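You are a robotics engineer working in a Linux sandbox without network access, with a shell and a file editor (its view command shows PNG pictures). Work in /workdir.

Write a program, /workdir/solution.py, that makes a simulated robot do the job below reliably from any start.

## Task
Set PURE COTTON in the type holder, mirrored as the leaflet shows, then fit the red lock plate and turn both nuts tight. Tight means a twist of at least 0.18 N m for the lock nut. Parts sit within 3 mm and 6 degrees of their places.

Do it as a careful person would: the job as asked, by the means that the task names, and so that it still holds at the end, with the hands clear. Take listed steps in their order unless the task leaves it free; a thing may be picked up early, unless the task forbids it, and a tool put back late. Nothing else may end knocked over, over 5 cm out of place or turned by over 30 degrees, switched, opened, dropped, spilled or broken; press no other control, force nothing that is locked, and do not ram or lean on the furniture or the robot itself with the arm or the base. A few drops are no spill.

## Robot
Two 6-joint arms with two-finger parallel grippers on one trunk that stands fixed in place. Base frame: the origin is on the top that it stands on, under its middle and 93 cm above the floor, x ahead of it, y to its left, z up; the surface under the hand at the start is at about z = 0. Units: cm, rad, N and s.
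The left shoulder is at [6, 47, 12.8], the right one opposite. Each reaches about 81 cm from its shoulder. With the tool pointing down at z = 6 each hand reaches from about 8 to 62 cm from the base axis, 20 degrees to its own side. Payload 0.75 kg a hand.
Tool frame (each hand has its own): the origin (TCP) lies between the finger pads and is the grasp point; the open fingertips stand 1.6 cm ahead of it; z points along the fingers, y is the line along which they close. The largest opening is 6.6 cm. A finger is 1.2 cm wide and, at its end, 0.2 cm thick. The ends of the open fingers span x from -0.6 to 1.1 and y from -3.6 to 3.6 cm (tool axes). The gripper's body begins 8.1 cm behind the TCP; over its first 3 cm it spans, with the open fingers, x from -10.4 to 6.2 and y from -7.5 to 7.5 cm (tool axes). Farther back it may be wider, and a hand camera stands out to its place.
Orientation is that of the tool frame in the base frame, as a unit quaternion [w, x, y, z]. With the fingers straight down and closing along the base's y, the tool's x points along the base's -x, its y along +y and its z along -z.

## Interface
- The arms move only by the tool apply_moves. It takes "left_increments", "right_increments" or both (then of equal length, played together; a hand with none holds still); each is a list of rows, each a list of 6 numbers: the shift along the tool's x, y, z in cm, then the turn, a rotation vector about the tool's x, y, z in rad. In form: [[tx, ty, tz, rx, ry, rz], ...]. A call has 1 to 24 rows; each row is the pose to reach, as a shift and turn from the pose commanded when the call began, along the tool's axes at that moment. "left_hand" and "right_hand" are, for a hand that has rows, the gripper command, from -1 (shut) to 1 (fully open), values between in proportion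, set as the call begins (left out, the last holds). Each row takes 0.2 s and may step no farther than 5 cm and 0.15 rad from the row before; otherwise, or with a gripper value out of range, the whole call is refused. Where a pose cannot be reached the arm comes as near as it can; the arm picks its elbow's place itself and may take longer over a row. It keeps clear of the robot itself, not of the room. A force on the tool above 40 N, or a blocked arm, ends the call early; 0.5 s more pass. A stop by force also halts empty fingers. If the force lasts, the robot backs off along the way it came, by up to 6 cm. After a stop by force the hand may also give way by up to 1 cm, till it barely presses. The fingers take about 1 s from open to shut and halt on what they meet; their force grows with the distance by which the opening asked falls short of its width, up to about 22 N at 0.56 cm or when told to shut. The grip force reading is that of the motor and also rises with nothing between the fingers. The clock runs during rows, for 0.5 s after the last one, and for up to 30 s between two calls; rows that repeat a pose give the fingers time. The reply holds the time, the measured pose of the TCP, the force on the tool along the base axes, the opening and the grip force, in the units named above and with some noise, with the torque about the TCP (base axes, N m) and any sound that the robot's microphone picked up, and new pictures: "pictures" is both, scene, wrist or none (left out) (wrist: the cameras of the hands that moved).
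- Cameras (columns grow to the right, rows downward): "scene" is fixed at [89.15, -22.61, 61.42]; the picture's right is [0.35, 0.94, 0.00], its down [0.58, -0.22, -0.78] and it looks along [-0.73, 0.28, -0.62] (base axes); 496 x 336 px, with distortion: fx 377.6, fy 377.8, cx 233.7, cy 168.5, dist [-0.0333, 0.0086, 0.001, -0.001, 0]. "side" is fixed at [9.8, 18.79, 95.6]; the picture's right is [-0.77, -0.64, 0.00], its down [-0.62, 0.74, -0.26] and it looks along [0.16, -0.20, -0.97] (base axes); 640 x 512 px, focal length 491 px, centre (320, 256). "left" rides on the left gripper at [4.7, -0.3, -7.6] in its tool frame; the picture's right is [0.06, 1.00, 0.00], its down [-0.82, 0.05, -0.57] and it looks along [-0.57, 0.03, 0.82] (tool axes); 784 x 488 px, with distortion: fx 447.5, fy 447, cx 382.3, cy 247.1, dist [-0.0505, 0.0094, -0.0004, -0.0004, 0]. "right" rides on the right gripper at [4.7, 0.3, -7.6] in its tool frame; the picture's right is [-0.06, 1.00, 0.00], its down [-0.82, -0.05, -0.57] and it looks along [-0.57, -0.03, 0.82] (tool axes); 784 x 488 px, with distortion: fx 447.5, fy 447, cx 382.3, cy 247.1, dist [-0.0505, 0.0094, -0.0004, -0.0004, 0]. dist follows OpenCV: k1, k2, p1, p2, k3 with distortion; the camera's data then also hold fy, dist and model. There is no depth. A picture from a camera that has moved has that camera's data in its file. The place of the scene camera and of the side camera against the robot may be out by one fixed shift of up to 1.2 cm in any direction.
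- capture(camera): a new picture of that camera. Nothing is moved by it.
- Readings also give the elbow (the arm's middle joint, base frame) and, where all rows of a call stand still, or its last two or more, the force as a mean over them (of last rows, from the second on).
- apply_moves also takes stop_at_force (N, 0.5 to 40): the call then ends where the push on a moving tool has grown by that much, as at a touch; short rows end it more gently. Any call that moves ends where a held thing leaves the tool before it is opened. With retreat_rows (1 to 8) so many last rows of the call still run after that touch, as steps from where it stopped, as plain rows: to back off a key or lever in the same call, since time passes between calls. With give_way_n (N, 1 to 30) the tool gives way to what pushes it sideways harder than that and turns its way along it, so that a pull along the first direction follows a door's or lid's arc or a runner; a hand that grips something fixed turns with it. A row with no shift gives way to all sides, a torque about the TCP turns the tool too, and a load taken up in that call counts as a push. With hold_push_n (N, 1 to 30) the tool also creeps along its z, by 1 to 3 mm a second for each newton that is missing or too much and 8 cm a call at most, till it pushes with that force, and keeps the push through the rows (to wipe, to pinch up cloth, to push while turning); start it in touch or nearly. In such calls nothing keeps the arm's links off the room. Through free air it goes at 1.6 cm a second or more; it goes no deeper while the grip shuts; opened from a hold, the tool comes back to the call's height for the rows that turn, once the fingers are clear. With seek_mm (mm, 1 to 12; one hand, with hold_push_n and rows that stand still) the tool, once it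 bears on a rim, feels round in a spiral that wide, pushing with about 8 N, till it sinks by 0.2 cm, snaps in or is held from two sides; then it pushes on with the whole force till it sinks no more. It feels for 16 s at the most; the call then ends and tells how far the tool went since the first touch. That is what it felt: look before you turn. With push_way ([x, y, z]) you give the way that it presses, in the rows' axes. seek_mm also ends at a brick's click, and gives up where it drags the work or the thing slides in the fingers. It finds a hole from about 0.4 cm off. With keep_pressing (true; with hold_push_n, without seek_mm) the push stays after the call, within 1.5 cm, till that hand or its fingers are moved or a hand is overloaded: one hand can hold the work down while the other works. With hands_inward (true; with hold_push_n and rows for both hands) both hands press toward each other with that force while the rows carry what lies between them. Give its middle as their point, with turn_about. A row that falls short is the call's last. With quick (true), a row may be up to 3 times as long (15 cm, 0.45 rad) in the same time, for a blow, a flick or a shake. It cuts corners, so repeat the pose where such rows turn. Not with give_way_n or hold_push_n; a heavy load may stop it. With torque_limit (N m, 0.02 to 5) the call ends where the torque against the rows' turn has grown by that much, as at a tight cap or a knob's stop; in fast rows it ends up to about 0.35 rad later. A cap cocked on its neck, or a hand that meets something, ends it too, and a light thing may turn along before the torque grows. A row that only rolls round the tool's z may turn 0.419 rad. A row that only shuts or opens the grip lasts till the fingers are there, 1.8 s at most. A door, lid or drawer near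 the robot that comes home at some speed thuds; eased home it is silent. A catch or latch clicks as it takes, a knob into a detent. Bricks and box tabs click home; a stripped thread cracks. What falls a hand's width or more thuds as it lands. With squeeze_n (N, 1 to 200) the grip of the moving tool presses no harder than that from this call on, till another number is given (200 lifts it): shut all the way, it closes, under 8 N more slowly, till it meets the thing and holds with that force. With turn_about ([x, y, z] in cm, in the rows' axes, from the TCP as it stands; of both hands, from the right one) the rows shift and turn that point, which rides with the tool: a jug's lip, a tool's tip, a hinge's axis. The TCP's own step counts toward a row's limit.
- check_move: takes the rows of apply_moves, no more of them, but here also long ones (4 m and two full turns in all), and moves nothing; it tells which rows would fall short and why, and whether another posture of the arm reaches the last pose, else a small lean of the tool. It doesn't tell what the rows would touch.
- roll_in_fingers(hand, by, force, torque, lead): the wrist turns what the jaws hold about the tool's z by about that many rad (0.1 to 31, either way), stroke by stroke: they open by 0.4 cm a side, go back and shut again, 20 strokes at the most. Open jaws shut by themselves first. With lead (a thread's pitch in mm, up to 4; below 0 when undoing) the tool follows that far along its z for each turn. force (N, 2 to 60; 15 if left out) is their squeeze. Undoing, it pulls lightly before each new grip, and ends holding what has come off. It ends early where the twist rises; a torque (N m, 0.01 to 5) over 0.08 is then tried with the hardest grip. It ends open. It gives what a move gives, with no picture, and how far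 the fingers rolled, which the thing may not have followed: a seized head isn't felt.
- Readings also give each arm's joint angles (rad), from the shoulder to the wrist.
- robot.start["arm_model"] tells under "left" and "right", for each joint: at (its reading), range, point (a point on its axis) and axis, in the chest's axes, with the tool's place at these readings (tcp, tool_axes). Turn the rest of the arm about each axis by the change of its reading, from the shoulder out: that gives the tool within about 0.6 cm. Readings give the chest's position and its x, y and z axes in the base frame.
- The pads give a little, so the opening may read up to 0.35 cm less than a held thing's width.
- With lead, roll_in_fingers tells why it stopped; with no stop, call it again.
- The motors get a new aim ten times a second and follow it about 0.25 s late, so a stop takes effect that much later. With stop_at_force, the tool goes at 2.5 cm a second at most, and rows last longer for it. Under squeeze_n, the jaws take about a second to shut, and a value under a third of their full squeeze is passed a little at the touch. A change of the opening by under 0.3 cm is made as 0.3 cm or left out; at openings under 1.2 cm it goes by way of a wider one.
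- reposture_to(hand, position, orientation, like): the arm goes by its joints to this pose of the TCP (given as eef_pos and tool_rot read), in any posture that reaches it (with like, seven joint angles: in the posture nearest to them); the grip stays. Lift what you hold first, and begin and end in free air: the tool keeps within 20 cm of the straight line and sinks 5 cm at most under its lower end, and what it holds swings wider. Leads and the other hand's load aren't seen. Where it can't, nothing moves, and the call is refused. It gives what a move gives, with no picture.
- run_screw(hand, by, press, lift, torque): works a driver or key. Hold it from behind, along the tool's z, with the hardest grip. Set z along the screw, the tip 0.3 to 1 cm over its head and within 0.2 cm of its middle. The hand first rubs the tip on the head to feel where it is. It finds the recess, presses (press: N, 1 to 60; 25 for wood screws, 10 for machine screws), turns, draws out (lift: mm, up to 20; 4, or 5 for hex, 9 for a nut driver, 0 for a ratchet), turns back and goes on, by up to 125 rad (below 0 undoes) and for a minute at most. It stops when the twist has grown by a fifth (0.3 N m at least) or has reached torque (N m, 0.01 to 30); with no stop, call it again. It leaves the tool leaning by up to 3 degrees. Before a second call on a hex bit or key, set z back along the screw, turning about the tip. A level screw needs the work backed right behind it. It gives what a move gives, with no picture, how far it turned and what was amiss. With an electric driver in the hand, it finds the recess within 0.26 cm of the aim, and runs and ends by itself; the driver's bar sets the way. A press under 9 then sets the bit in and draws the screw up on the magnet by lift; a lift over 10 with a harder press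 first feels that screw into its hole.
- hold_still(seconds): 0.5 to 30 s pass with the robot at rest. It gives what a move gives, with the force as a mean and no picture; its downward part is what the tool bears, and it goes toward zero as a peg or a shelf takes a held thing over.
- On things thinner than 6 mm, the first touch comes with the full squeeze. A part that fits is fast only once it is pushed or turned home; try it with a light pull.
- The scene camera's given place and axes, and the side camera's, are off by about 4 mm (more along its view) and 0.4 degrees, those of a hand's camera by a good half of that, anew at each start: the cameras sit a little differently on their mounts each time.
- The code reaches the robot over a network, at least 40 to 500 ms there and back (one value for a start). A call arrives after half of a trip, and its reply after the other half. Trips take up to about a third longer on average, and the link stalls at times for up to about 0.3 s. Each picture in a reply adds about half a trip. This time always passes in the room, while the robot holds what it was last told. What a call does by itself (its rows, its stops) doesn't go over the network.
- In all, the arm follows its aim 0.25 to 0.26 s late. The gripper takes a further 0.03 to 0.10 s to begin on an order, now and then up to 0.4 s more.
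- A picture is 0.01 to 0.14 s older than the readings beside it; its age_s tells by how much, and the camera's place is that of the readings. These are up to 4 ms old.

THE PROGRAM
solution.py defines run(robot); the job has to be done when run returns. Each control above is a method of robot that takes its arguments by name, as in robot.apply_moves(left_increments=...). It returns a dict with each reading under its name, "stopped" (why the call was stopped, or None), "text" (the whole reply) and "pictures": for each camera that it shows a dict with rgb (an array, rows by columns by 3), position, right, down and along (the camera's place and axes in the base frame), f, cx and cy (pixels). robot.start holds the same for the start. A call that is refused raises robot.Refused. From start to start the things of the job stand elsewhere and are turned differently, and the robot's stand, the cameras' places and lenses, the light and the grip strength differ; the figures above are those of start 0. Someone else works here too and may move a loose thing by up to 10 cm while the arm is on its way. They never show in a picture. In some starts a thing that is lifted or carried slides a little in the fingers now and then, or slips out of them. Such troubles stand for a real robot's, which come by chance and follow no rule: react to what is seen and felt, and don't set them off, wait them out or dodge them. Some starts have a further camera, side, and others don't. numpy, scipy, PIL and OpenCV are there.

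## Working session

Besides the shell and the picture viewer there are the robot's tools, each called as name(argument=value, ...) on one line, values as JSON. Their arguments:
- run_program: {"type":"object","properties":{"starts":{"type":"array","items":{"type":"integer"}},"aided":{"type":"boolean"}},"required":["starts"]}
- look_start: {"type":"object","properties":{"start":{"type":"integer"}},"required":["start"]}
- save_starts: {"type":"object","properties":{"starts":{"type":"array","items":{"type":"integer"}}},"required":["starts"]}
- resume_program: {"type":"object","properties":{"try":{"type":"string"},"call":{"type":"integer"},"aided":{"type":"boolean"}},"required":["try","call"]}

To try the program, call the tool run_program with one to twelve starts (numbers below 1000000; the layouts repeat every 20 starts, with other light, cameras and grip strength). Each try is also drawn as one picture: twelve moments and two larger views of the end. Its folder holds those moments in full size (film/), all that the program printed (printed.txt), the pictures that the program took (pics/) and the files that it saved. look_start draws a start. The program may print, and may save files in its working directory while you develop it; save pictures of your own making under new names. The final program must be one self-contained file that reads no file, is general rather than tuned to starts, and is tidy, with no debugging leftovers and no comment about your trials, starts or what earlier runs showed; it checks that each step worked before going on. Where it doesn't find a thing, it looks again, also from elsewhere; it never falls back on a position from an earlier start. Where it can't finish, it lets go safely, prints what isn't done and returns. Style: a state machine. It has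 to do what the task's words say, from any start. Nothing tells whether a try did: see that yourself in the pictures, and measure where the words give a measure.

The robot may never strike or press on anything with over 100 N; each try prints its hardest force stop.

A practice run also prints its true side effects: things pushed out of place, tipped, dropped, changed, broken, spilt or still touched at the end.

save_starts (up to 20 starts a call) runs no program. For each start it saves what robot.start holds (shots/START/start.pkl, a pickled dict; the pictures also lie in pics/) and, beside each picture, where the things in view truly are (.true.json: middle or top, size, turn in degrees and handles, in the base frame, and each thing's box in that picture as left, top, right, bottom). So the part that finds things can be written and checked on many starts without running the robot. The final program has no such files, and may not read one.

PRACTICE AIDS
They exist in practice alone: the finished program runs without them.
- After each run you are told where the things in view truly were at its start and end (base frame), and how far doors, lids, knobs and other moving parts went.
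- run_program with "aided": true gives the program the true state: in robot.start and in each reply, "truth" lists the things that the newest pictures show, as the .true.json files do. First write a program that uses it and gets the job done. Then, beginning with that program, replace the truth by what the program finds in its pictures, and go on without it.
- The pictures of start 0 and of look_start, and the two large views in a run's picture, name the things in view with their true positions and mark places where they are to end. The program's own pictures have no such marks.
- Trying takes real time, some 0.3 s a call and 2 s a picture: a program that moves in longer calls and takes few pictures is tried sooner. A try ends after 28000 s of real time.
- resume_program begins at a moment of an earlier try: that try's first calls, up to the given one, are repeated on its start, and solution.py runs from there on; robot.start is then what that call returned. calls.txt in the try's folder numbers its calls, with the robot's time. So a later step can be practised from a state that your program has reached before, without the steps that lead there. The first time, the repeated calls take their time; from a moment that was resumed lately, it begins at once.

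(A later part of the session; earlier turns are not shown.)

```bash
cd /workdir; cat src/e_arm.py src/g_plan.py
```

```text
# ---------------------------------------------------------------- the arms

def turns(axis, angles):
    """Rotations about one of the coordinate axes, for an array of angles."""
    angles = np.asarray(angles, float)
    out = np.zeros(angles.shape + (3, 3))
    i, j = (axis + 1) % 3, (axis + 2) % 3
    out[..., axis, axis] = 1
    out[..., i, i] = out[..., j, j] = np.cos(angles)
    out[..., j, i] = np.sin(angles)
    out[..., i, j] = -out[..., j, i]
    return out


class Kinematics:
    """Closed-form kinematics of one arm; the left arm is the mirror image of the right."""
    JOINTS = [0, 1, 3, 4, 5, 6]
    TOOL_AXES = np.array([[0, 0, 1.], [0, 1, 0], [-1, 0, 0]])

    def __init__(self, side, start):
        model = start['arm_model'][side]
        points = np.array(model['point'])
        self.mirror = np.diag([1, -1 if side == 'left' else 1, 1, 1.])
        self.shoulder = points[1] + start['chest position']
        upper = points[3] - points[1]
        self.upper, self.fore, self.hand = norm(upper), norm(points[5] - points[3]), norm(model['tcp'] - points[5])
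        reach = turns(2, model['at'][0]).T @ self.mirror[:3, :3] @ upper
        self.crank = np.arctan2(reach[0], reach[2]) - model['at'][1]
        self.limits = np.array(model['range'])[self.JOINTS]

    def forward(self, q):
        q = np.moveaxis(q, -1, 0)
        upper = turns(2, q[0]) @ turns(1, q[1] + self.crank)
        fore = turns(2, q[0]) @ turns(1, q[1] + q[2] - np.pi / 2)
        tool = fore @ turns(0, q[3]) @ turns(1, q[4]) @ turns(0, q[5]) @ self.TOOL_AXES
        place = upper[..., 2] * self.upper + fore[..., 0] * self.fore + tool[..., 2] * self.hand
        return shift(*self.shoulder) @ self.mirror @ pose(tool, place) @ self.mirror

    def inverse(self, T):
        """Joint angles for one pose or an array of poses, and by how much the arm is short of stretched."""
        T = self.mirror @ shift(*-self.shoulder) @ T @ self.mirror
        wrist = T[..., :3, 3] - self.hand * T[..., :3, 2]
        swing, distance = np.arctan2(wrist[..., 1], wrist[..., 0]), norm(wrist)
        bend = np.arccos(np.clip((distance ** 2 - self.upper ** 2 - self.fore ** 2) / (2 * self.upper * self.fore), -1, 1))
        lift = (np.arctan2(norm(wrist[..., :2]), wrist[..., 2]) - self.crank
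                - np.arctan2(self.fore * np.sin(bend), self.upper + self.fore * np.cos(bend)))
        fore = turns(2, swing) @ turns(1, lift + bend + self.crank - np.pi / 2)
        M = np.swapaxes(fore, -1, -2) @ T[..., :3, :3] @ self.TOOL_AXES.T
        q = np.stack([swing, lift, bend + self.crank, np.arctan2(M[..., 1, 0], -M[..., 2, 0]),
                      np.arccos(np.clip(M[..., 0, 0], -1, 1)), np.arctan2(M[..., 0, 1], M[..., 0, 2])], -1)
        return q, self.upper + self.fore - distance


class Calibration:
    """Kalman filter over each arm's joint offsets and camera mount, and the holder's place on the mat."""
    PER_ARM = np.array([0.012, 0.015, 0.02, 0.05, 0.05, 0.05, 0.25, 0.25, 0.25, 0.005, 0.005, 0.005])
    PLAY = np.array([0.08, 0.08, 0.09, 0.007, 0.007, 0.005])

    def __init__(self):
        self.mean = np.zeros(27)
        self.covariance = np.diag(np.r_[self.PER_ARM, self.PER_ARM, 3, 3, 0.2] ** 2)

    def holder(self, mean=None):
        x, y, yaw = (self.mean if mean is None else mean)[24:]
        return flat_pose(x, y, MAT_TOP, yaw)

    def put_holder(self, T, spread):
        self.mean[24:] = T[0, 3], T[1, 3], yaw_of(T)
        self.covariance[24:] = self.covariance[:, 24:] = 0
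        self.loosen_holder(spread)

    def loosen_holder(self, spread):
        self.covariance[24:, 24:] += np.diag(np.array([spread, spread, spread / 10]) ** 2)

    def linearise(self, predict):
        """A predicted pose, and how it changes (along its own axes) with the filter's state."""
        base = predict(self.mean)
        back = inv(base)
        J = np.zeros((6, len(self.mean)))
        for k in range(len(self.mean)):
            D = (back @ predict(self.mean + 1e-5 * (np.arange(len(self.mean)) == k))) / 1e-5
            J[:, k] = D[0, 3], D[1, 3], D[2, 3], D[2, 1], D[0, 2], D[1, 0]
        return base, J

    def doubt(self, predict):
        """The covariance of a predicted pose."""
        J = self.linearise(predict)[1]
        return J @ self.covariance @ J.T + np.diag(self.PLAY ** 2)

    def update(self, predict, measured, info, play, gate=40):
        """Take in a measured pose unless it is too far from the predicted one."""
        noise = np.linalg.inv(info + np.diag([0.1] * 3 + [10] * 3)) + np.diag(np.square(play))
        before = self.mean.copy()
        for _ in range(2):
            predicted, J = self.linearise(predict)
            miss = pose_to_twist(inv(predicted) @ measured) + J @ (self.mean - before)
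            total = J @ self.covariance @ J.T + noise
            if miss @ np.linalg.solve(total, miss) > gate:
                self.mean = before
                return False
            gain = self.covariance @ J.T @ np.linalg.inv(total)
            self.mean = before + gain @ miss
        self.covariance = self.covariance - gain @ total @ gain.T
        return True


class Trouble(Exception):
    """A step did not go as it should."""


class Arm:
    """One arm. Poses given to and returned by it are true ones, as far as the calibration knows.

    `load` is the part that it holds, with its pose in the tool frame. `sag` is how far the joints would
    rest from their commands if they had no friction.
    """
    FULL_GAP = 6.6

    def __init__(self, side, link, calibration):
        self.side, self.link, self.calibration = side, link, calibration
        self.kinematics = Kinematics(side, link.reading)
        self.first, self.hand_of = (0, -1) if side == 'left' else (12, 1)
        self.command, self.sag = self.kinematics.forward(self.angles), np.zeros(6)
        self.load = self.open_view = None
        self.calibrated, self.surveyed = False, 0

    def read(self, name):
        return self.link.reading[f'{self.side}_{name}']

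    @property
    def angles(self):
        """The joints as they are read."""
        return np.array(self.read('joint angles'))[Kinematics.JOINTS]

    @property
    def joints(self):
        """The joints as they are commanded."""
        return self.kinematics.inverse(self.command)[0]

    @property
    def rolled(self):
        """How far the last joint has turned about the tool's z."""
        return self.hand_of * self.joints[5]

    @property
    def friction(self):
        """How far friction lets each joint trail its command; the shoulder's grows with the reach."""
        return np.array([2, 0.37 * norm((self.command[:3, 3] - self.kinematics.shoulder)[:2]), 6.5, 2.5, 3.2, 2.5]) / 1000

    @property
    def offsets(self):
        return self.calibration.mean[self.first:self.first + 6]

    @property
    def gap(self):
        return self.read('finger_gap')

    @property
    def twist(self):
        """The torque that resists the tool's rolling forward."""
        return -np.dot(self.read('wrist_torque'), self.command[:3, 2])

    def mount(self, mean=None):
        mean = self.calibration.mean if mean is None else mean
        return CAMERA_MOUNT[self.side] @ twist_to_pose(mean[self.first + 6:self.first + 12])

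    def tool_model(self):
        """The tool's present true pose as a function of the calibration's state."""
        q = self.angles
        return lambda mean: self.kinematics.forward(q + mean[self.first:self.first + 6])

    @property
    def tool(self):
        return self.tool_model()(self.calibration.mean)

    @property
    def carried(self):
        return Part(self.load.kind, self.tool @ self.load.pose)

    def joints_for(self, T):
        return self.kinematics.inverse(T)[0] - self.offsets

    def can_reach(self, T, slack=1.0):
        q, left = self.kinematics.inverse(T)
        q = q - self.offsets
        low, high = self.kinematics.limits.T
        return (left > slack) & (q > low + 0.13).all(-1) & (q < high - 0.13).all(-1) & (q[..., 4] > 0.3) & (abs(q[..., 3]) < 1.7)

    def effort(self, T):
        """Roughly the seconds that it takes to get to a pose."""
        return (abs(self.joints_for(T) - self.joints) * (2.5, 2.5, 2, 1.4, 1.4, 1.4)).max(-1)

    def path(self, stations, step):
        """Commanded poses that take the joints through these stations in steps that a row can make."""
        out = []
        for a, b in zip(stations, stations[1:]):
            for count in range(1, 200):
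                poses = self.kinematics.forward(np.linspace(a, b, count + 1))
                steps = inv(poses[:-1]) @ poses[1:]
                if norm(steps[:, :3, 3]).max() <= step and norm(rotvec(steps[:, :3, :3])).max() <= 0.14:
                    break
            out += list(poses[1:])
        return out

    def play(self, poses, opening=None, **options):
        """Send commanded poses (as they would be read); returns why the arm stopped early, if it did."""
        if opening is not None:
            options[f'{self.side}_hand'] = float(np.clip(2 * opening / self.FULL_GAP - 1, -1, 1))
        stopped = None
        for first in range(0, len(poses), 24):
            batch = poses[first:first + 24]
            options[f'{self.side}_increments'] = [pose_to_twist(inv(self.command) @ T).tolist() for T in batch]
            reply = self.link.call('apply_moves', **options)
            stopped = reply['stopped'] or ('out of reach' if 'out of reach' in reply['text'] else None)
            self.command = self.kinematics.forward(self.angles) if stopped else batch[-1]
            if stopped:
                break
        if self.load and self.gap < 1.2:
            raise Trouble(f'the {self.load.kind.name} slipped out of the {self.side} hand')
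        return stopped

    def move(self, poses, **options):
        stopped = self.play(poses, **options)
        if stopped:
            raise Trouble(f'the {self.side} arm was stopped: {stopped}')

    def follow(self, start, end, up, **options):
        """Take the joints from start to end with the shoulder raised by `up`.

        The shoulder comes down last, so that friction leaves the tool a little high and never low.
        """
        shoulder, trail = np.eye(6)[1], self.friction[1] + self.sag[1]
        first, last = start - shoulder * (up + trail), end - shoulder * max(up + trail, 0.075)
        poses = self.path([self.joints, first, last], 4.) + self.path([last, end], 2.5)
        self.move(poses + poses[-1:], **options)
        self.sag[1] = self.angles[1] - end[1] + self.friction[1]

    def nudge(self, target, step=0.5, **options):
        """Go to a pose nearby.

        Each joint's command first leaps ahead by what friction will take up. In the end it comes back
        to where the joint is not strained, so that this does not creep on.
        """
        here, there, friction = self.angles, self.joints_for(target), self.friction
        self.sag = np.clip(self.sag, here - self.joints - friction, here - self.joints + friction)
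        lead = friction * np.clip((there - here) / 0.003, -1, 1) - self.sag
        poses = self.path([self.joints, here + lead], 4.) + self.path([here + lead, there + lead], step)
        self.move(poses + [poses[-1], self.kinematics.forward(there - self.sag)], **options)
        self.sag += 0.7 * (self.angles - there)

    def trim(self, by):
        """Shift the fingertips a little with the wrist alone, which has the least friction."""
        wrist, tip = apply(self.tool, [-Z * self.kinematics.hand, TIP])
        self.nudge(pose(turn_between(tip - wrist, tip + by - wrist), wrist) @ shift(*-wrist) @ self.tool)

    def lift(self, by):
        self.nudge(shift(*by) @ self.tool, 1.5)

    def roll(self, by, rate, **options):
        """Turn the last joint alone, at `rate` a row."""
        shares = np.linspace(0, 1, int(np.ceil(abs(by) / rate)) + 1)[1:]
        return self.play([self.command @ pose(rot(Z * by * share)) for share in [*shares, 1, 1]], **options)

    def grip(self, opening, rows=3):
        self.play([self.command] * rows, opening)

    def look(self):
        """A picture from the hand's camera, with its calibrated pose and the fingers masked out."""
        view = View(self.link.robot.capture(camera=self.side)['pictures'][self.side])
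        tool = self.tool_model()
        view.camera_model = lambda mean: tool(mean) @ self.mount(mean)
        view.pose = view.camera_model(self.calibration.mean)
        self.hide_fingers(view)
        return view

    def hide_fingers(self, view):
        for solid in FINGER_SOLIDS:
            for points in on_fingers(solid, self.gap):
                view.clear &= ~view.shadow(apply(view.pose @ inv(self.mount()), points), 4)

    def would_show(self, tools, points):
        """For each tool pose and each point, whether a type there would be seen well enough to be read."""
        cameras = tools @ self.mount()
        pixels = self.open_view.pixels(carry(inv(cameras), points))
        rays = cameras[:, None, :3, 3] - points
        return self.open_view.sees(pixels) & (norm(rays) < 36) & (angle_between(rays, Z) < 42 * DEG)

    def calibrate_mount(self, picture):
        """Find where the camera sits from the outline of the open fingers."""
        view = View(picture)
        fingers = Body(Shape([line for lines in on_fingers(FINGER_EDGES, self.gap) for line in lines], spacing=0.15), np.eye(4))
        view.pose = self.mount()
        self.open_view = View(picture)
        self.hide_fingers(self.open_view)
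        self.open_view.clear = cv2.distanceTransform(np.uint8(self.open_view.clear), cv2.DIST_L2, 3) > 32
        doubt = np.diag(self.calibration.PER_ARM[6:] ** 2)
        best = 0, None, None
        for offset in np.vstack([np.zeros(3), corners((-0.22,) * 3, (0.22,) * 3)]):
            mount, info = fit(view, [fingers], (20, 12, 7, 4, 2), doubt=doubt, start=view.pose @ shift(*offset))
            if fingers.score > best[0]:
                best = fingers.score, mount, info
        return best[0] > 0.7 and self.calibration.update(self.mount, best[1], best[2], [0.02, 0.02, 0.03, 0.002, 0.002, 0.002])


class Link:
    """The robot and its newest readings."""

    def __init__(self, robot):
        self.robot, self.reading = robot, robot.start

    def call(self, name, **arguments):
        self.reading = getattr(self.robot, name)(**arguments)
        return self.reading


# ---------------------------------------------------------------- choosing grips and viewpoints

DOWN = np.diag([-1., 1, -1])
ATTITUDES = np.array([rot(Z * yaw) @ DOWN @ rot(Y * pitch) @ rot(X * lean)
                      for yaw, pitch, lean in grid(range(0, 360, 15), range(-24, 49, 12), range(-30, 31, 15)) * DEG])
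APPROACH = shift(0, 0, -5)

# `tool` is the hand's pose in the part's frame before it shuts, `hold` the part's in the hand's afterward.
Grip = collections.namedtuple('Grip', 'arm part tool hold opening fitting cost')
# `spot` is where the part is let go: in the holder's frame if it goes to a `place`, else in the base frame.
Plan = collections.namedtuple('Plan', 'grip place spot cost')


def viewpoints(arm, terrain, targets, distance):
    """Tool poses in which the camera has one of the targets in free sight, and its lines of sight."""
    mount = arm.mount()
    ray = mount[:3, :3] @ unit(np.array([0, -0.37 if arm.load else -0.14, 1]))
    tools = pose(ATTITUDES, np.reshape(targets, (-1, 1, 3)) - ATTITUDES @ (mount[:3, 3] + ray * distance)).reshape(-1, 4, 4)
    tools = tools[arm.can_reach(tools)]
    sight = carry(tools, mount[:3, 3] + np.outer(np.linspace(0, distance - 5, 8), ray))
    tools = tools[(terrain.headroom(tools, arm.FULL_GAP, arm.load) > 2.5) & (terrain.over(sight, 0).min(-1) > 0)]
    return tools, tools[:, :3, :3] @ ray


def grips_of(bench, arms, part):
    """All ways to take hold of a part that are in reach and leave the hand room."""
    terrain, kind, grips = bench.terrain(without=part), part.kind, []
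    depth = kind.depth if part.upright else max(kind.depth, 0.3 * (kind is not PLATE))
    for (k, axis), sign in itertools.product(enumerate(kind.closings), (1, -1)):
        y = part.pose[:3, :3] @ axis * sign
        if abs(y[2]) > 0.5:
            continue
        down, width = unit(y * y[2] - Z), np.ptp(kind.hull @ axis)
        pitch, skew = (grid(range(-40, 41, 10), [0] if kind in (NUT, PLATE) else [0, -20, 20]) * DEG).T
        z = Rotation.from_rotvec(np.outer(pitch, y)).apply(down)
        tips = part.centre + np.outer(depth - 0.53 * abs(np.sin(pitch)), down)
        square = pose(np.stack([np.cross(y, z), y + 0 * z, z], -1), tips) @ shift(*-TIP)
        tools = pose(Rotation.from_rotvec(np.outer(skew, down)).as_matrix() @ square[:, :3, :3], tips) @ shift(*-TIP)
        costs = 3 * abs(pitch) + 4 * pitch ** 2 + 15 * abs(skew)
        for arm in arms:
            left = arm.can_reach(tools) & arm.can_reach(tools @ APPROACH, 0.3)
            for room, dearer in ((2., 0), (1.1, 3)):
                opening = min(width + room, arm.FULL_GAP)
                fits = left & terrain.hand_fits(tools, (width + 0.5, opening)) & terrain.hand_fits(tools @ shift(0, 0, -2), [opening])
                grips += [Grip(arm, part, inv(part.pose) @ tools[n], inv(square[n]) @ part.pose, opening,
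                               part.upright and k < kind.fitting and not skew[n], costs[n] + dearer + 0.5 * arm.effort(tools[n]))
                          for n in np.flatnonzero(fits)]
                left &= ~fits & (skew == 0)
    return grips


def plan_fit(bench, grips, place):
    """The cheapest of these grips with which the part goes straight to its place."""
    plans = []
    for arm in {grip.arm for grip in grips if grip.fitting}:
        options = [(grip, place.spot @ turn) for grip in grips if grip.fitting and grip.arm is arm for turn in place.kind.turns]
        tools = bench.holder @ np.array([spot for _, spot in options]) @ inv(np.array([grip.hold for grip, _ in options]))
        good = arm.can_reach(tools, 1.5) & arm.can_reach(shift(0, 0, 6) @ tools, 0.2)
        good &= bench.terrain().hand_fits(tools, [3], FINGER_POINTS[FINGER_POINTS[:, 2] < -1])
        costs = np.array([grip.cost for grip, _ in options]) + 0.3 * arm.effort(tools) + 3 * (~arm.can_reach(tools, 3))
        plans += [Plan(options[n][0], place, options[n][1], costs[n]) for n in np.flatnonzero(good)]
    return min(plans, key=lambda plan: plan.cost, default=None)


def ways_to_rest(part):
    """Attitudes for putting a part down: (as it is let go, as it comes to rest, cost).

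    A part that is let go within 20 degrees of standing on a side falls onto that side.
    """
    R = part.pose[:3, :3]
    sides = [side for side in np.vstack([np.eye(3), -np.eye(3)]) if side[2] == 0]
    if part.kind is NUT:
        sides = [unit(R[2] * (1, 1, 0))]
    ups = [(Z, 0)] if R[2, 2] > -0.5 else []
    if R[2, 2] < 0.5:
        ups += [(side, 20) for side in sides if (R @ side)[2] > 0.5 or R[2, 2] <= -0.5]
    for up, cost in ups:
        turn = rotvec(turn_between(R @ up, Z))
        for short in (0, 10 * DEG, 20 * DEG):
            if not short or short < norm(turn) - 20 * DEG:
                yield rot(turn - short * unit(turn)) @ R, rot(turn) @ R, cost + 8 * short


def can_go_on(bench, arms, part):
    """Whether a part that lay so could be set, or if it lies on its side, be stood up."""
    grips = grips_of(bench, arms, part)
    if part.upright:
        return all(plan_fit(bench, grips, place) for place in [p for p in bench.places if p.kind is part.kind and not p.filled][:1])
    return tilt_of(part.pose) < 0.2 or any(grip.tool[2, 2] < -0.55 for grip in grips)


def plan_put(bench, arms, grips, anyhow=False):
    """A grip and a free spot on the mat where the part lies better for what comes next, or just `anyhow`."""
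    if not grips:
        return None
    part = grips[0].part
    terrain, kind = bench.terrain(without=part), part.kind
    radius = norm(kind.size[:2]) / 2
    spots = apply(bench.mat, grid(np.arange(-16, 16.1, 1.5), np.arange(-22.5, 23, 1.5), [MAT_TOP]))
    spots = spots[(terrain.over(spots, radius + 1.6) > -0.1) & (beyond_mat(bench.mat, spots) < -radius - 0.8)]
    nearness = 0.15 * norm(spots[:, :2] - (27, 0)) + 0.05 * norm(spots - part.centre)
    spots, nearness = spots[np.argsort(nearness)[:70]], np.sort(nearness)[:70]
    yaws = turns(2, np.arange(0, 360, 20) * DEG)
    options = [(grip.cost + cost, grip, let_go, rest) for grip in grips for let_go, rest, cost in ways_to_rest(part)
               if (let_go @ grip.hold[:3, :3].T)[2, 2] < -np.cos(46 * DEG)]
    checks = 0
    for cost, grip, let_go, rest in sorted(options, key=lambda option: option[0])[:60]:
        def lying(R):
            lowest = ((kind.hull - kind.middle) @ R.T)[:, 2].min()
            return (pose(yaws @ R, spots[:, None] - Z * lowest) @ shift(*-kind.middle)).reshape(-1, 4, 4)

        tools = lying(let_go) @ inv(grip.hold)
        good = grip.arm.can_reach(tools, 2) & grip.arm.can_reach(shift(0, 0, 6) @ tools)
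        good[good] = terrain.hand_fits(tools[good], (2.5, grip.opening))
        costs = np.repeat(nearness, len(yaws)) + 0.3 * grip.arm.effort(tools) + np.where(good, 0, np.inf)
        for _ in range(6):
            n = costs.argmin()
            if np.isinf(costs[n]) or checks > 60:
                break
            checks += 1
            there, part.pose = part.pose, lying(rest)[n]
            better = can_go_on(bench, arms, part) or anyhow and checks > 12
            part.pose = there
            if better:
                return Plan(grip, None, lying(let_go)[n], cost + costs[n])
            costs[n % len(yaws)::len(yaws)] += 5
            costs[n - n % len(yaws):][:len(yaws)] += 1
```

```bash
cd /workdir; cat src/h_skills.py; cat dev/hooks.py dev/lib.py
```

```text
# ---------------------------------------------------------------- skills

class HolderLost(Trouble):
    """The holder is not where it was."""


Match = collections.namedtuple('Match', 'score holder info model')


class Skills:
    """Moving and looking with one arm at a time, while the other stays parked."""

    def __init__(self, robot):
        self.link, self.calibration = Link(robot), Calibration()
        self.arms = [Arm(side, self.link, self.calibration) for side in ('right', 'left')]
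        self.bench = None

    def park(self, arm):
        side = np.sign(arm.kinematics.shoulder[1])
        self.travel(pose(rot(Z * side * -20 * DEG) @ DOWN, (27, 41 * side, 22)), arm=arm)

    def use(self, arm):
        if arm is not self.arm:
            self.park(self.arm)
            self.arm = arm

    def travel(self, target, opening=None, arm=None):
        """Go to a pose over whatever is in the way, raising the shoulder as far as that takes."""
        arm = arm or self.arm
        way = np.linspace(arm.angles, arm.joints_for(target), 30)
        raises = np.outer(np.arange(0, 0.6, 0.05), (0, -1, 0, 0, 0, 0))
        tools = arm.kinematics.forward(way + raises[:, None] + arm.offsets)
        room = self.bench.terrain().headroom(tools, max(arm.gap, opening or 0), arm.load)
        needed = np.minimum(2.3, np.maximum(room[0, 0] + np.arange(30), 0) - 0.05)
        needed = np.minimum(needed, np.maximum(room[0, -1] + np.arange(30)[::-1], 0) - 0.05)
        up = raises[np.minimum((room - needed).min(1), 0).argmax()]
        arm.follow(way[0], way[-1], -up[1], opening=opening)

    def look_at(self, point, distance, bearing, slant, arms=None, earlier=()):
        """A picture of a point, taken as nearly as can be from that bearing and slant, unlike earlier ones."""
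        wanted = rot(Z * bearing) @ rot(Y * slant) @ -Z
        terrain, options = self.bench.terrain(), []
        for arm, farther in itertools.product(arms or [self.arm], (0, 6)):
            tools, rays = viewpoints(arm, terrain, point, distance + farther)
            costs = 14 * angle_between(rays, wanted) + arm.effort(tools) + 3 * angle_between(tools[:, :3, 2], -Z)
            costs += 0.5 * farther + 6 * (arm is not self.arm) + 30 * (angle_between(rays, -Z) > 58 * DEG)
            for view in earlier:
                costs += 40 * np.maximum(45 * DEG - angle_between(rays, point - view.pose[:3, 3]), 0)
            options += [(costs.min(), arm, tools[costs.argmin()])] if len(tools) else []
        if not options:
            raise Trouble('no viewpoint is in reach')
        _, arm, tool = min(options, key=lambda option: option[0])
        self.use(arm)
        self.travel(tool, opening=None if arm.load else arm.FULL_GAP)
        return arm.look()

    def bearing_of(self, point):
        """The direction from the working arm's shoulder to a point."""
        return np.arctan2(*(point - self.arm.kinematics.shoulder)[1::-1])

    def match_holder(self, view, cover=(), by_ends=False):
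        """Fit the edges of the holder and of what is set in it. Returns its pose as the picture has it.

        With `by_ends` the score is no better than that of the holder's crosswise edges.
        """
        calibration, expected = self.calibration, self.calibration.holder()

        def model(mean):
            return inv(calibration.holder(mean)) @ view.camera_model(mean)

        def bodies():
            return [Body(HOLDER, expected)] + [Body(p.kind.shape, expected @ p.spot, p.play) for p in self.bench.places if p.filled]

        doubt = calibration.doubt(model)
        spread = np.sqrt(np.diag(doubt))
        reach = int(np.clip(2.5 * np.hypot(spread[:2].max() * view.scale(expected[:3, 3]), spread[3:5].max() * view.focal[0]), 9, 66))
        rolls = np.arange(-int(70 * spread[5]), int(70 * spread[5]) + 1) * 2 * DEG
        best = Match(0, expected, None, model)
        for start in [view.pose] + camera_guesses(view, bodies(), reach, rolls, 3, cover):
            moved = bodies()
            camera, info = fit(view, moved, (10, 7, 5, 3, 2, 2), cover, 3 * doubt, start)
            score = sum(body.score * body.count for body in moved) / max(sum(body.count for body in moved), 60)
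            holder = view.pose @ inv(camera) @ expected
            if by_ends:
                ends = Body(HOLDER_ENDS, holder)
                fit(view, [ends], (2,), list(cover) + [Body(part.kind.shape, part.pose) for part in self.bench.set_parts(holder)])
                score = min(score, ends.score + 0.1)
            if score > best.score:
                best = Match(score, holder, info, model)
        return best

    def learn(self, view, match):
        """Let the calibration take in a picture of the holder, if it shows that well."""
        return match.score > 0.62 and self.calibration.update(match.model, inv(match.holder) @ view.pose, match.info, Calibration.PLAY)

    def see_holder(self, view, cover=()):
        """The holder's pose as this picture has it, which cancels the arm's errors near here."""
        self.calibration.loosen_holder(0.2)
        match = self.match_holder(view, cover)
        if match.score < 0.5:
            raise HolderLost('the holder is not where it was')
        self.calibration.put_holder(match.holder, 0.05)
        return match.holder

    def see_load(self, view):
        """Find how the part sits between the fingers, where it may have slid or swung."""
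        arm, load = self.arm, self.arm.load
        closing = abs(load.pose[1, :3])
        spread = np.r_[0.3 - 0.22 * closing, 0.02 + 0.1 * closing]
        best = None
        for swing, x, z in sorted(grid((0, -0.2, 0.2, -0.45, 0.45), (0, -0.35, 0.35), (0, -0.35, 0.4)), key=norm):
            start = pose(rot(Y * swing), TIP + (x, 0, z)) @ shift(*-TIP) @ load.pose
            body = Body(load.kind.shape, inv(arm.mount()) @ start, spread, held=True)
            fit(view, [body], (12, 7, 4, 2, 2))
            if best is None or body.score > best.score + 0.03:
                best = body
            if best.score > 0.7:
                break
        if best.score > 0.4:
            load.pose = arm.mount() @ best.pose
        return best

    def see_place(self, view, holder, place):
        """The fit of the part in a place, and how far it is off in the holder's axes (shift and turn).

        It is taken to sit as it should unless another pose fits clearly better.
        """
        cover = [Body(HOLDER, holder)] + [Body(p.kind.shape, holder @ p.spot) for p in self.bench.places if p.filled and p is not place]
        loose = np.maximum(3 * place.play, (0.3, 0.15, 0.2, 0.05, 0.05, 0.001))
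        starts = [(0, z, place.play, 0.15) for z in (0, 0.55) if z < place.tolerance[2]] + [(0, 0, loose, 0), (0, 0.55, loose, 0), (0.35, 0, loose, 0)]
        fits = [(fitted(view, place.kind, holder @ shift(x, 0, z) @ place.spot, spread, (8, 5, 3, 2), cover), favour) for x, z, spread, favour in starts]
        body, _ = max(fits, key=lambda option: option[0].score + option[1])
        seen = inv(holder) @ body.pose
        return body, np.r_[seen[:3, 3] - place.spot[:3, 3], rotvec(seen[:3, :3] @ place.spot[:3, :3].T)]

    def sight(self):
        """Look at the held part and the holder together; returns the holder's pose."""
        view = self.arm.look()
        load = self.see_load(view)
        if load.score <= 0.4:
            raise Trouble(f'the {self.arm.load.kind.name} cannot be made out between the fingers')
        return self.see_holder(view, [load])

    def steer(self, target, within, rounds=4):
        """Bring the fingertips to a pose by small steps, to `within` so much along the holder's axes.

        Returns how far off they still are.
        """
        arm, axes = self.arm, self.bench.holder[:3, :3]
        for left in range(rounds, -1, -1):
            miss = (apply(arm.tool, TIP) - apply(target, TIP)) @ axes
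            wrong, askew = abs(miss) > within, norm(rotvec(arm.tool[:3, :3].T @ target[:3, :3])) > 1.6 * DEG
            if not left or not (askew or wrong.any()):
                return miss
            if askew or wrong[2] or norm(miss * wrong) > 0.33:
                arm.nudge(target, 0.6)
            else:
                arm.trim(axes @ -(miss * wrong))

    def let_go(self, opening, back):
        """Open the fingers and draw the hand back."""
        self.arm.load = None
        self.arm.grip(opening)
        self.arm.lift(back)

    def over_nut(self, arm, foot):
        """The tool's poses, from the first to the last of the longest stroke that it can make round a nut."""
        terrain, rolls = self.bench.terrain(), np.linspace(-2.6, 2.6, 27)
        outward = unit((foot - arm.kinematics.shoulder) * (1, 1, 0))
        for lean in np.arange(0, 10, 3) * DEG:
            tool = pose(rot(np.cross(outward, Z) * lean) @ DOWN, foot) @ shift(0, 0, -TIP[2])
            tools = tool @ pose(turns(2, rolls - arm.hand_of * arm.joints_for(tool)[5]))
            good = arm.can_reach(tools) & (terrain.over(carry(tools, BODY_POINTS), 1).min(-1) > 0.8)
            stroke = max((list(run) for free, run in itertools.groupby(range(len(rolls)), good.__getitem__) if free), key=len, default=[])
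            if len(stroke) > 8:
                return lean - 0.004 * len(stroke), tools[stroke]
        return np.inf, None




# ===== dev hooks =====
import pickle, time, traceback
np.set_printoptions(precision=2, suppress=True, linewidth=200)
LOG = {'views': [], 'job': None, 'truth': None, 'state': ''}
def tw(T): return pose_to_twist(T) * [1, 1, 1, 57.3, 57.3, 57.3]
def now(): return LOG['job'].link.reading.get('time', 0)
def hook(cls, name, after=None, before=None):
    f = getattr(cls, name) if cls else globals()[name]
    def g(*a, **k):
        if before: before(*a, **k)
        r = f(*a, **k)
        if after: after(r, *a, **k)
        return r
    g.__name__ = name
    if cls: setattr(cls, name, g)
    else: globals()[name] = g
def desc(p): return f"{p.kind.name if p.sure else '?' + p.kind.name}@{p.centre}y{yaw_of(p.pose) / DEG:.0f}t{tilt_of(p.pose) / DEG:.0f}"
def _look(v, arm):
    j = LOG['job']; v.index = len(LOG['views'])
    LOG['views'].append(dict(jpg=cv2.imencode('.webp', v.rgb, [cv2.IMWRITE_WEBP_QUALITY, 97])[1], K=v.K, pose=v.pose, clear=np.packbits(v.clear), side=arm.side, gap=arm.gap, tool=arm.tool, mount=arm.mount(),
        q=arm.angles, state=LOG['state'], time=now(), load=arm.load and (arm.load.kind.name, arm.load.pose.copy()), mat=j.bench.mat, holder=j.bench.holder,
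        cal=(j.calibration.mean.copy(), j.calibration.covariance.copy()), truth=LOG['truth'], places=[(p.kind.name, p.spot.copy(), p.filled) for p in j.bench.places], parts=[(p.kind.name, p.pose.copy(), p.sure) for p in j.bench.parts]))
    print(f'   look #{v.index} {arm.side} t={now():.0f}')
hook(Arm, 'look', _look)
def _match(r, s, view, cover=(), by_ends=False):
    H = r.holder; LOG['views'][view.index]['seen_holder'] = H
    t = next((t for t in LOG['truth'] or [] if 'holder' in t['name']), None)
    print(f'      holder {r.score:.2f} off {tw(inv(s.calibration.holder()) @ H)} at {H[:2, 3]} {yaw_of(H) / DEG:.1f}', f"true {t['centre'][:2]} {t['yaw']}" if t else '')
hook(Skills, 'match_holder', _match)
def _place(r, s, view, holder, place): print(f'      place {place.kind.name} {r[0].score:.2f} n{r[0].count} off {r[1] * [1, 1, 1, 57.3, 57.3, 57.3]}')
hook(Skills, 'see_place', _place)
def _nudge(r, a, target, *x, **k):
    H = LOG['job'].bench.holder[:3, :3]
    print(f'         nudge miss {H.T @ (apply(a.tool, TIP) - apply(target, TIP))} {"trim" * (norm((target - LOG["before"])[:3] @ (0, 0, -a.kinematics.hand, 1)) < 1e-4)} F {np.round(H.T @ a.read("contact_force"))} t={now():.0f}')
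hook(Arm, 'nudge', _nudge, lambda a, *x, **k: LOG.update(before=a.tool))
hook(Skills, 'steer', lambda r, s, t, w, *x: print(f'        steer {r}'))
hook(Arm, 'roll', lambda r, a, by, *x, **k: print(f'         roll {by:.2f} -> {r and r[:17]} q5 {a.joints[5]:.2f} twist {a.twist:.2f} gap {a.gap} z {a.tool[2, 3]:.2f} t={now():.0f}'))
hook(Arm, 'grip', lambda r, a, o, *x, **k: o == 0 and print(f'         shut gap {a.gap} gf {a.read("grip_force")}'))
hook(Bench, 'confirm', lambda r, b, v, e: print('      confirm', r and desc(r)))
hook(None, 'searched', lambda r, v, p, *a: print(f'      searched {r.score:.2f} n{r.count} moved {tw(inv(p.pose) @ r.pose)}'))
LOG['moves'] = []
def _play(r, a, poses, opening=None, **k):
    LOG['moves'].append(dict(side=a.side, state=LOG['state'], t=now(), rows=a.kinematics.inverse(np.array(poses))[0], cmd=a.joints, q=a.angles, raw=a.read('joint angles') if f'{a.side}_joint angles' in a.link.reading else None, F=a.read('contact_force'), load=bool(a.load), stopped=r))
hook(Arm, 'play', _play)
def _capture(f):
    def g(**k):
        r = f(**k); LOG['truth'] = r.get('truth'); return r
    return g
class Spy:
    def __init__(s, r): s.r = r; s.capture = _capture(r.capture)
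    def __getattr__(s, n): return getattr(s.r, n)
def _load(b, s, view):
    LOG['views'][view.index]['seen_load'] = s.arm.load.pose.copy()
    print(f'      load {b.score:.2f} n{b.count} vs plan {tw(inv(s.plan.grip.hold) @ s.arm.mount() @ b.pose)} gap {s.arm.gap}')
hook(Skills, 'see_load', _load)
def _call(r, s, name, **k):
    extra = [l for l in r['text'].split('\n') if not l.startswith(('left_', 'right_', 'chest', 'time', 'taken')) and 'joints allow' not in l and 'torque grew' not in l]
    if extra: print('      reply:', extra)
hook(Link, 'call', _call)
hook(None, 'fit_outlines', lambda r, kind, o: print(f'      outlines {kind.name} miss {r[1]:.3f} size {r[0].kind.size} {desc(r[0])} whole {[int(x.whole.sum()) for x in o]}'))
hook(None, 'identify', lambda r, *a: print('      identify', r and desc(r)))
def _state(name):
    def before(s):
        LOG['state'] = name
        if name != 'choose': print(f'{name} t={now():.0f} cpu={time.process_time() - LOG["cpu"]:.0f} {s.arm.side}')
        if name in ('approach',): p = s.plan; print(f'   {p.grip.arm.side} {desc(p.grip.part)} -> {"place" if p.place else "aside " + str(p.spot[:3, 3]) + " tilt %.0f" % (tilt_of(p.spot) / DEG)} tooltilt {angle_between((p.grip.part.pose @ p.grip.tool)[:3, 2], -Z) / DEG:.0f} open {p.grip.opening:.1f} cost {p.cost:.1f}')
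        if name == 'inspect': print('  ', desc(s.doubtful))
    def after(r, s):
        if name == 'survey' and s.unseen is None: print('   mat', s.bench.mat[:2, 3], yaw_of(s.bench.mat) / DEG, 'parts', len(s.bench.parts)); [print('     ', desc(p)) for p in s.bench.parts]
    hook(Job, name, after, before)
for n in ('find_holder', 'calibrate', 'survey', 'choose', 'inspect', 'approach', 'pick', 'put_aside', 'set_part', 'release', 'check_holder', 'reach_nut', 'run_nut_down', 'tighten_nut', 'recover', 'finish', 'choose_for_load', 'begin_survey'):
    if hasattr(Job, n): _state(n)
def run(robot):
    LOG['cpu'] = time.process_time()
    LOG['job'] = job = Job(Spy(robot))
    try: job.run()
    except Exception: traceback.print_exc(file=__import__('sys').stdout)
    finally: pickle.dump(LOG['views'], open('views.pkl', 'wb')); pickle.dump(LOG['moves'], open('moves.pkl', 'wb'))
import glob,pickle,sys,time
exec(''.join(open(f).read() for f in sorted(glob.glob('/workdir/src/*.py'))))
np.set_printoptions(precision=2,suppress=True,linewidth=170)
def load(s): return pickle.load(open(f'/workdir/shots/{s}/start.pkl','rb'))
def views(run):
    L=pickle.load(open(f'/workdir/runs/{run}/log.pkl','rb'))
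    for tag,c,r in L:
        for h,p in r.get('pictures',{}).items():
            v=View(p); v.tag=tag; v.cmd=c; v.r=r; v.h=h; yield v
def draw(v,cam,bodies,im=None,col=(0,0,255),sc=1):
    if im is None: im=cv2.resize(v.rgb[:,:,::-1],None,fx=sc,fy=sc,interpolation=cv2.INTER_CUBIC)
    for b in bodies:
        for p in visible_edges(v,cam,b,bodies)[1]:
            p=(p+.5)*sc-.5; cv2.circle(im,(int(p[0]*16),int(p[1]*16)),16,col,-1,cv2.LINE_AA,4)
    return im
def sheet(ims,cols,out='a',sc=1):
    ims=[cv2.resize(i,None,fx=sc,fy=sc,interpolation=cv2.INTER_AREA) for i in ims]
    H=max(i.shape[0] for i in ims);W=max(i.shape[1] for i in ims)
    ims=[cv2.copyMakeBorder(i,0,H-i.shape[0],0,W-i.shape[1],0) for i in ims]
    while len(ims)%cols: ims.append(ims[0]*0)
    cv2.imwrite(f'/workdir/view/{out}.png',np.vstack([np.hstack(ims[i:i+cols]) for i in range(0,len(ims),cols)]))
def label(im,t,at=(4,14)):
    im=np.ascontiguousarray(im); cv2.putText(im,str(t),at,0,.5,(0,255,255),1); return im
```

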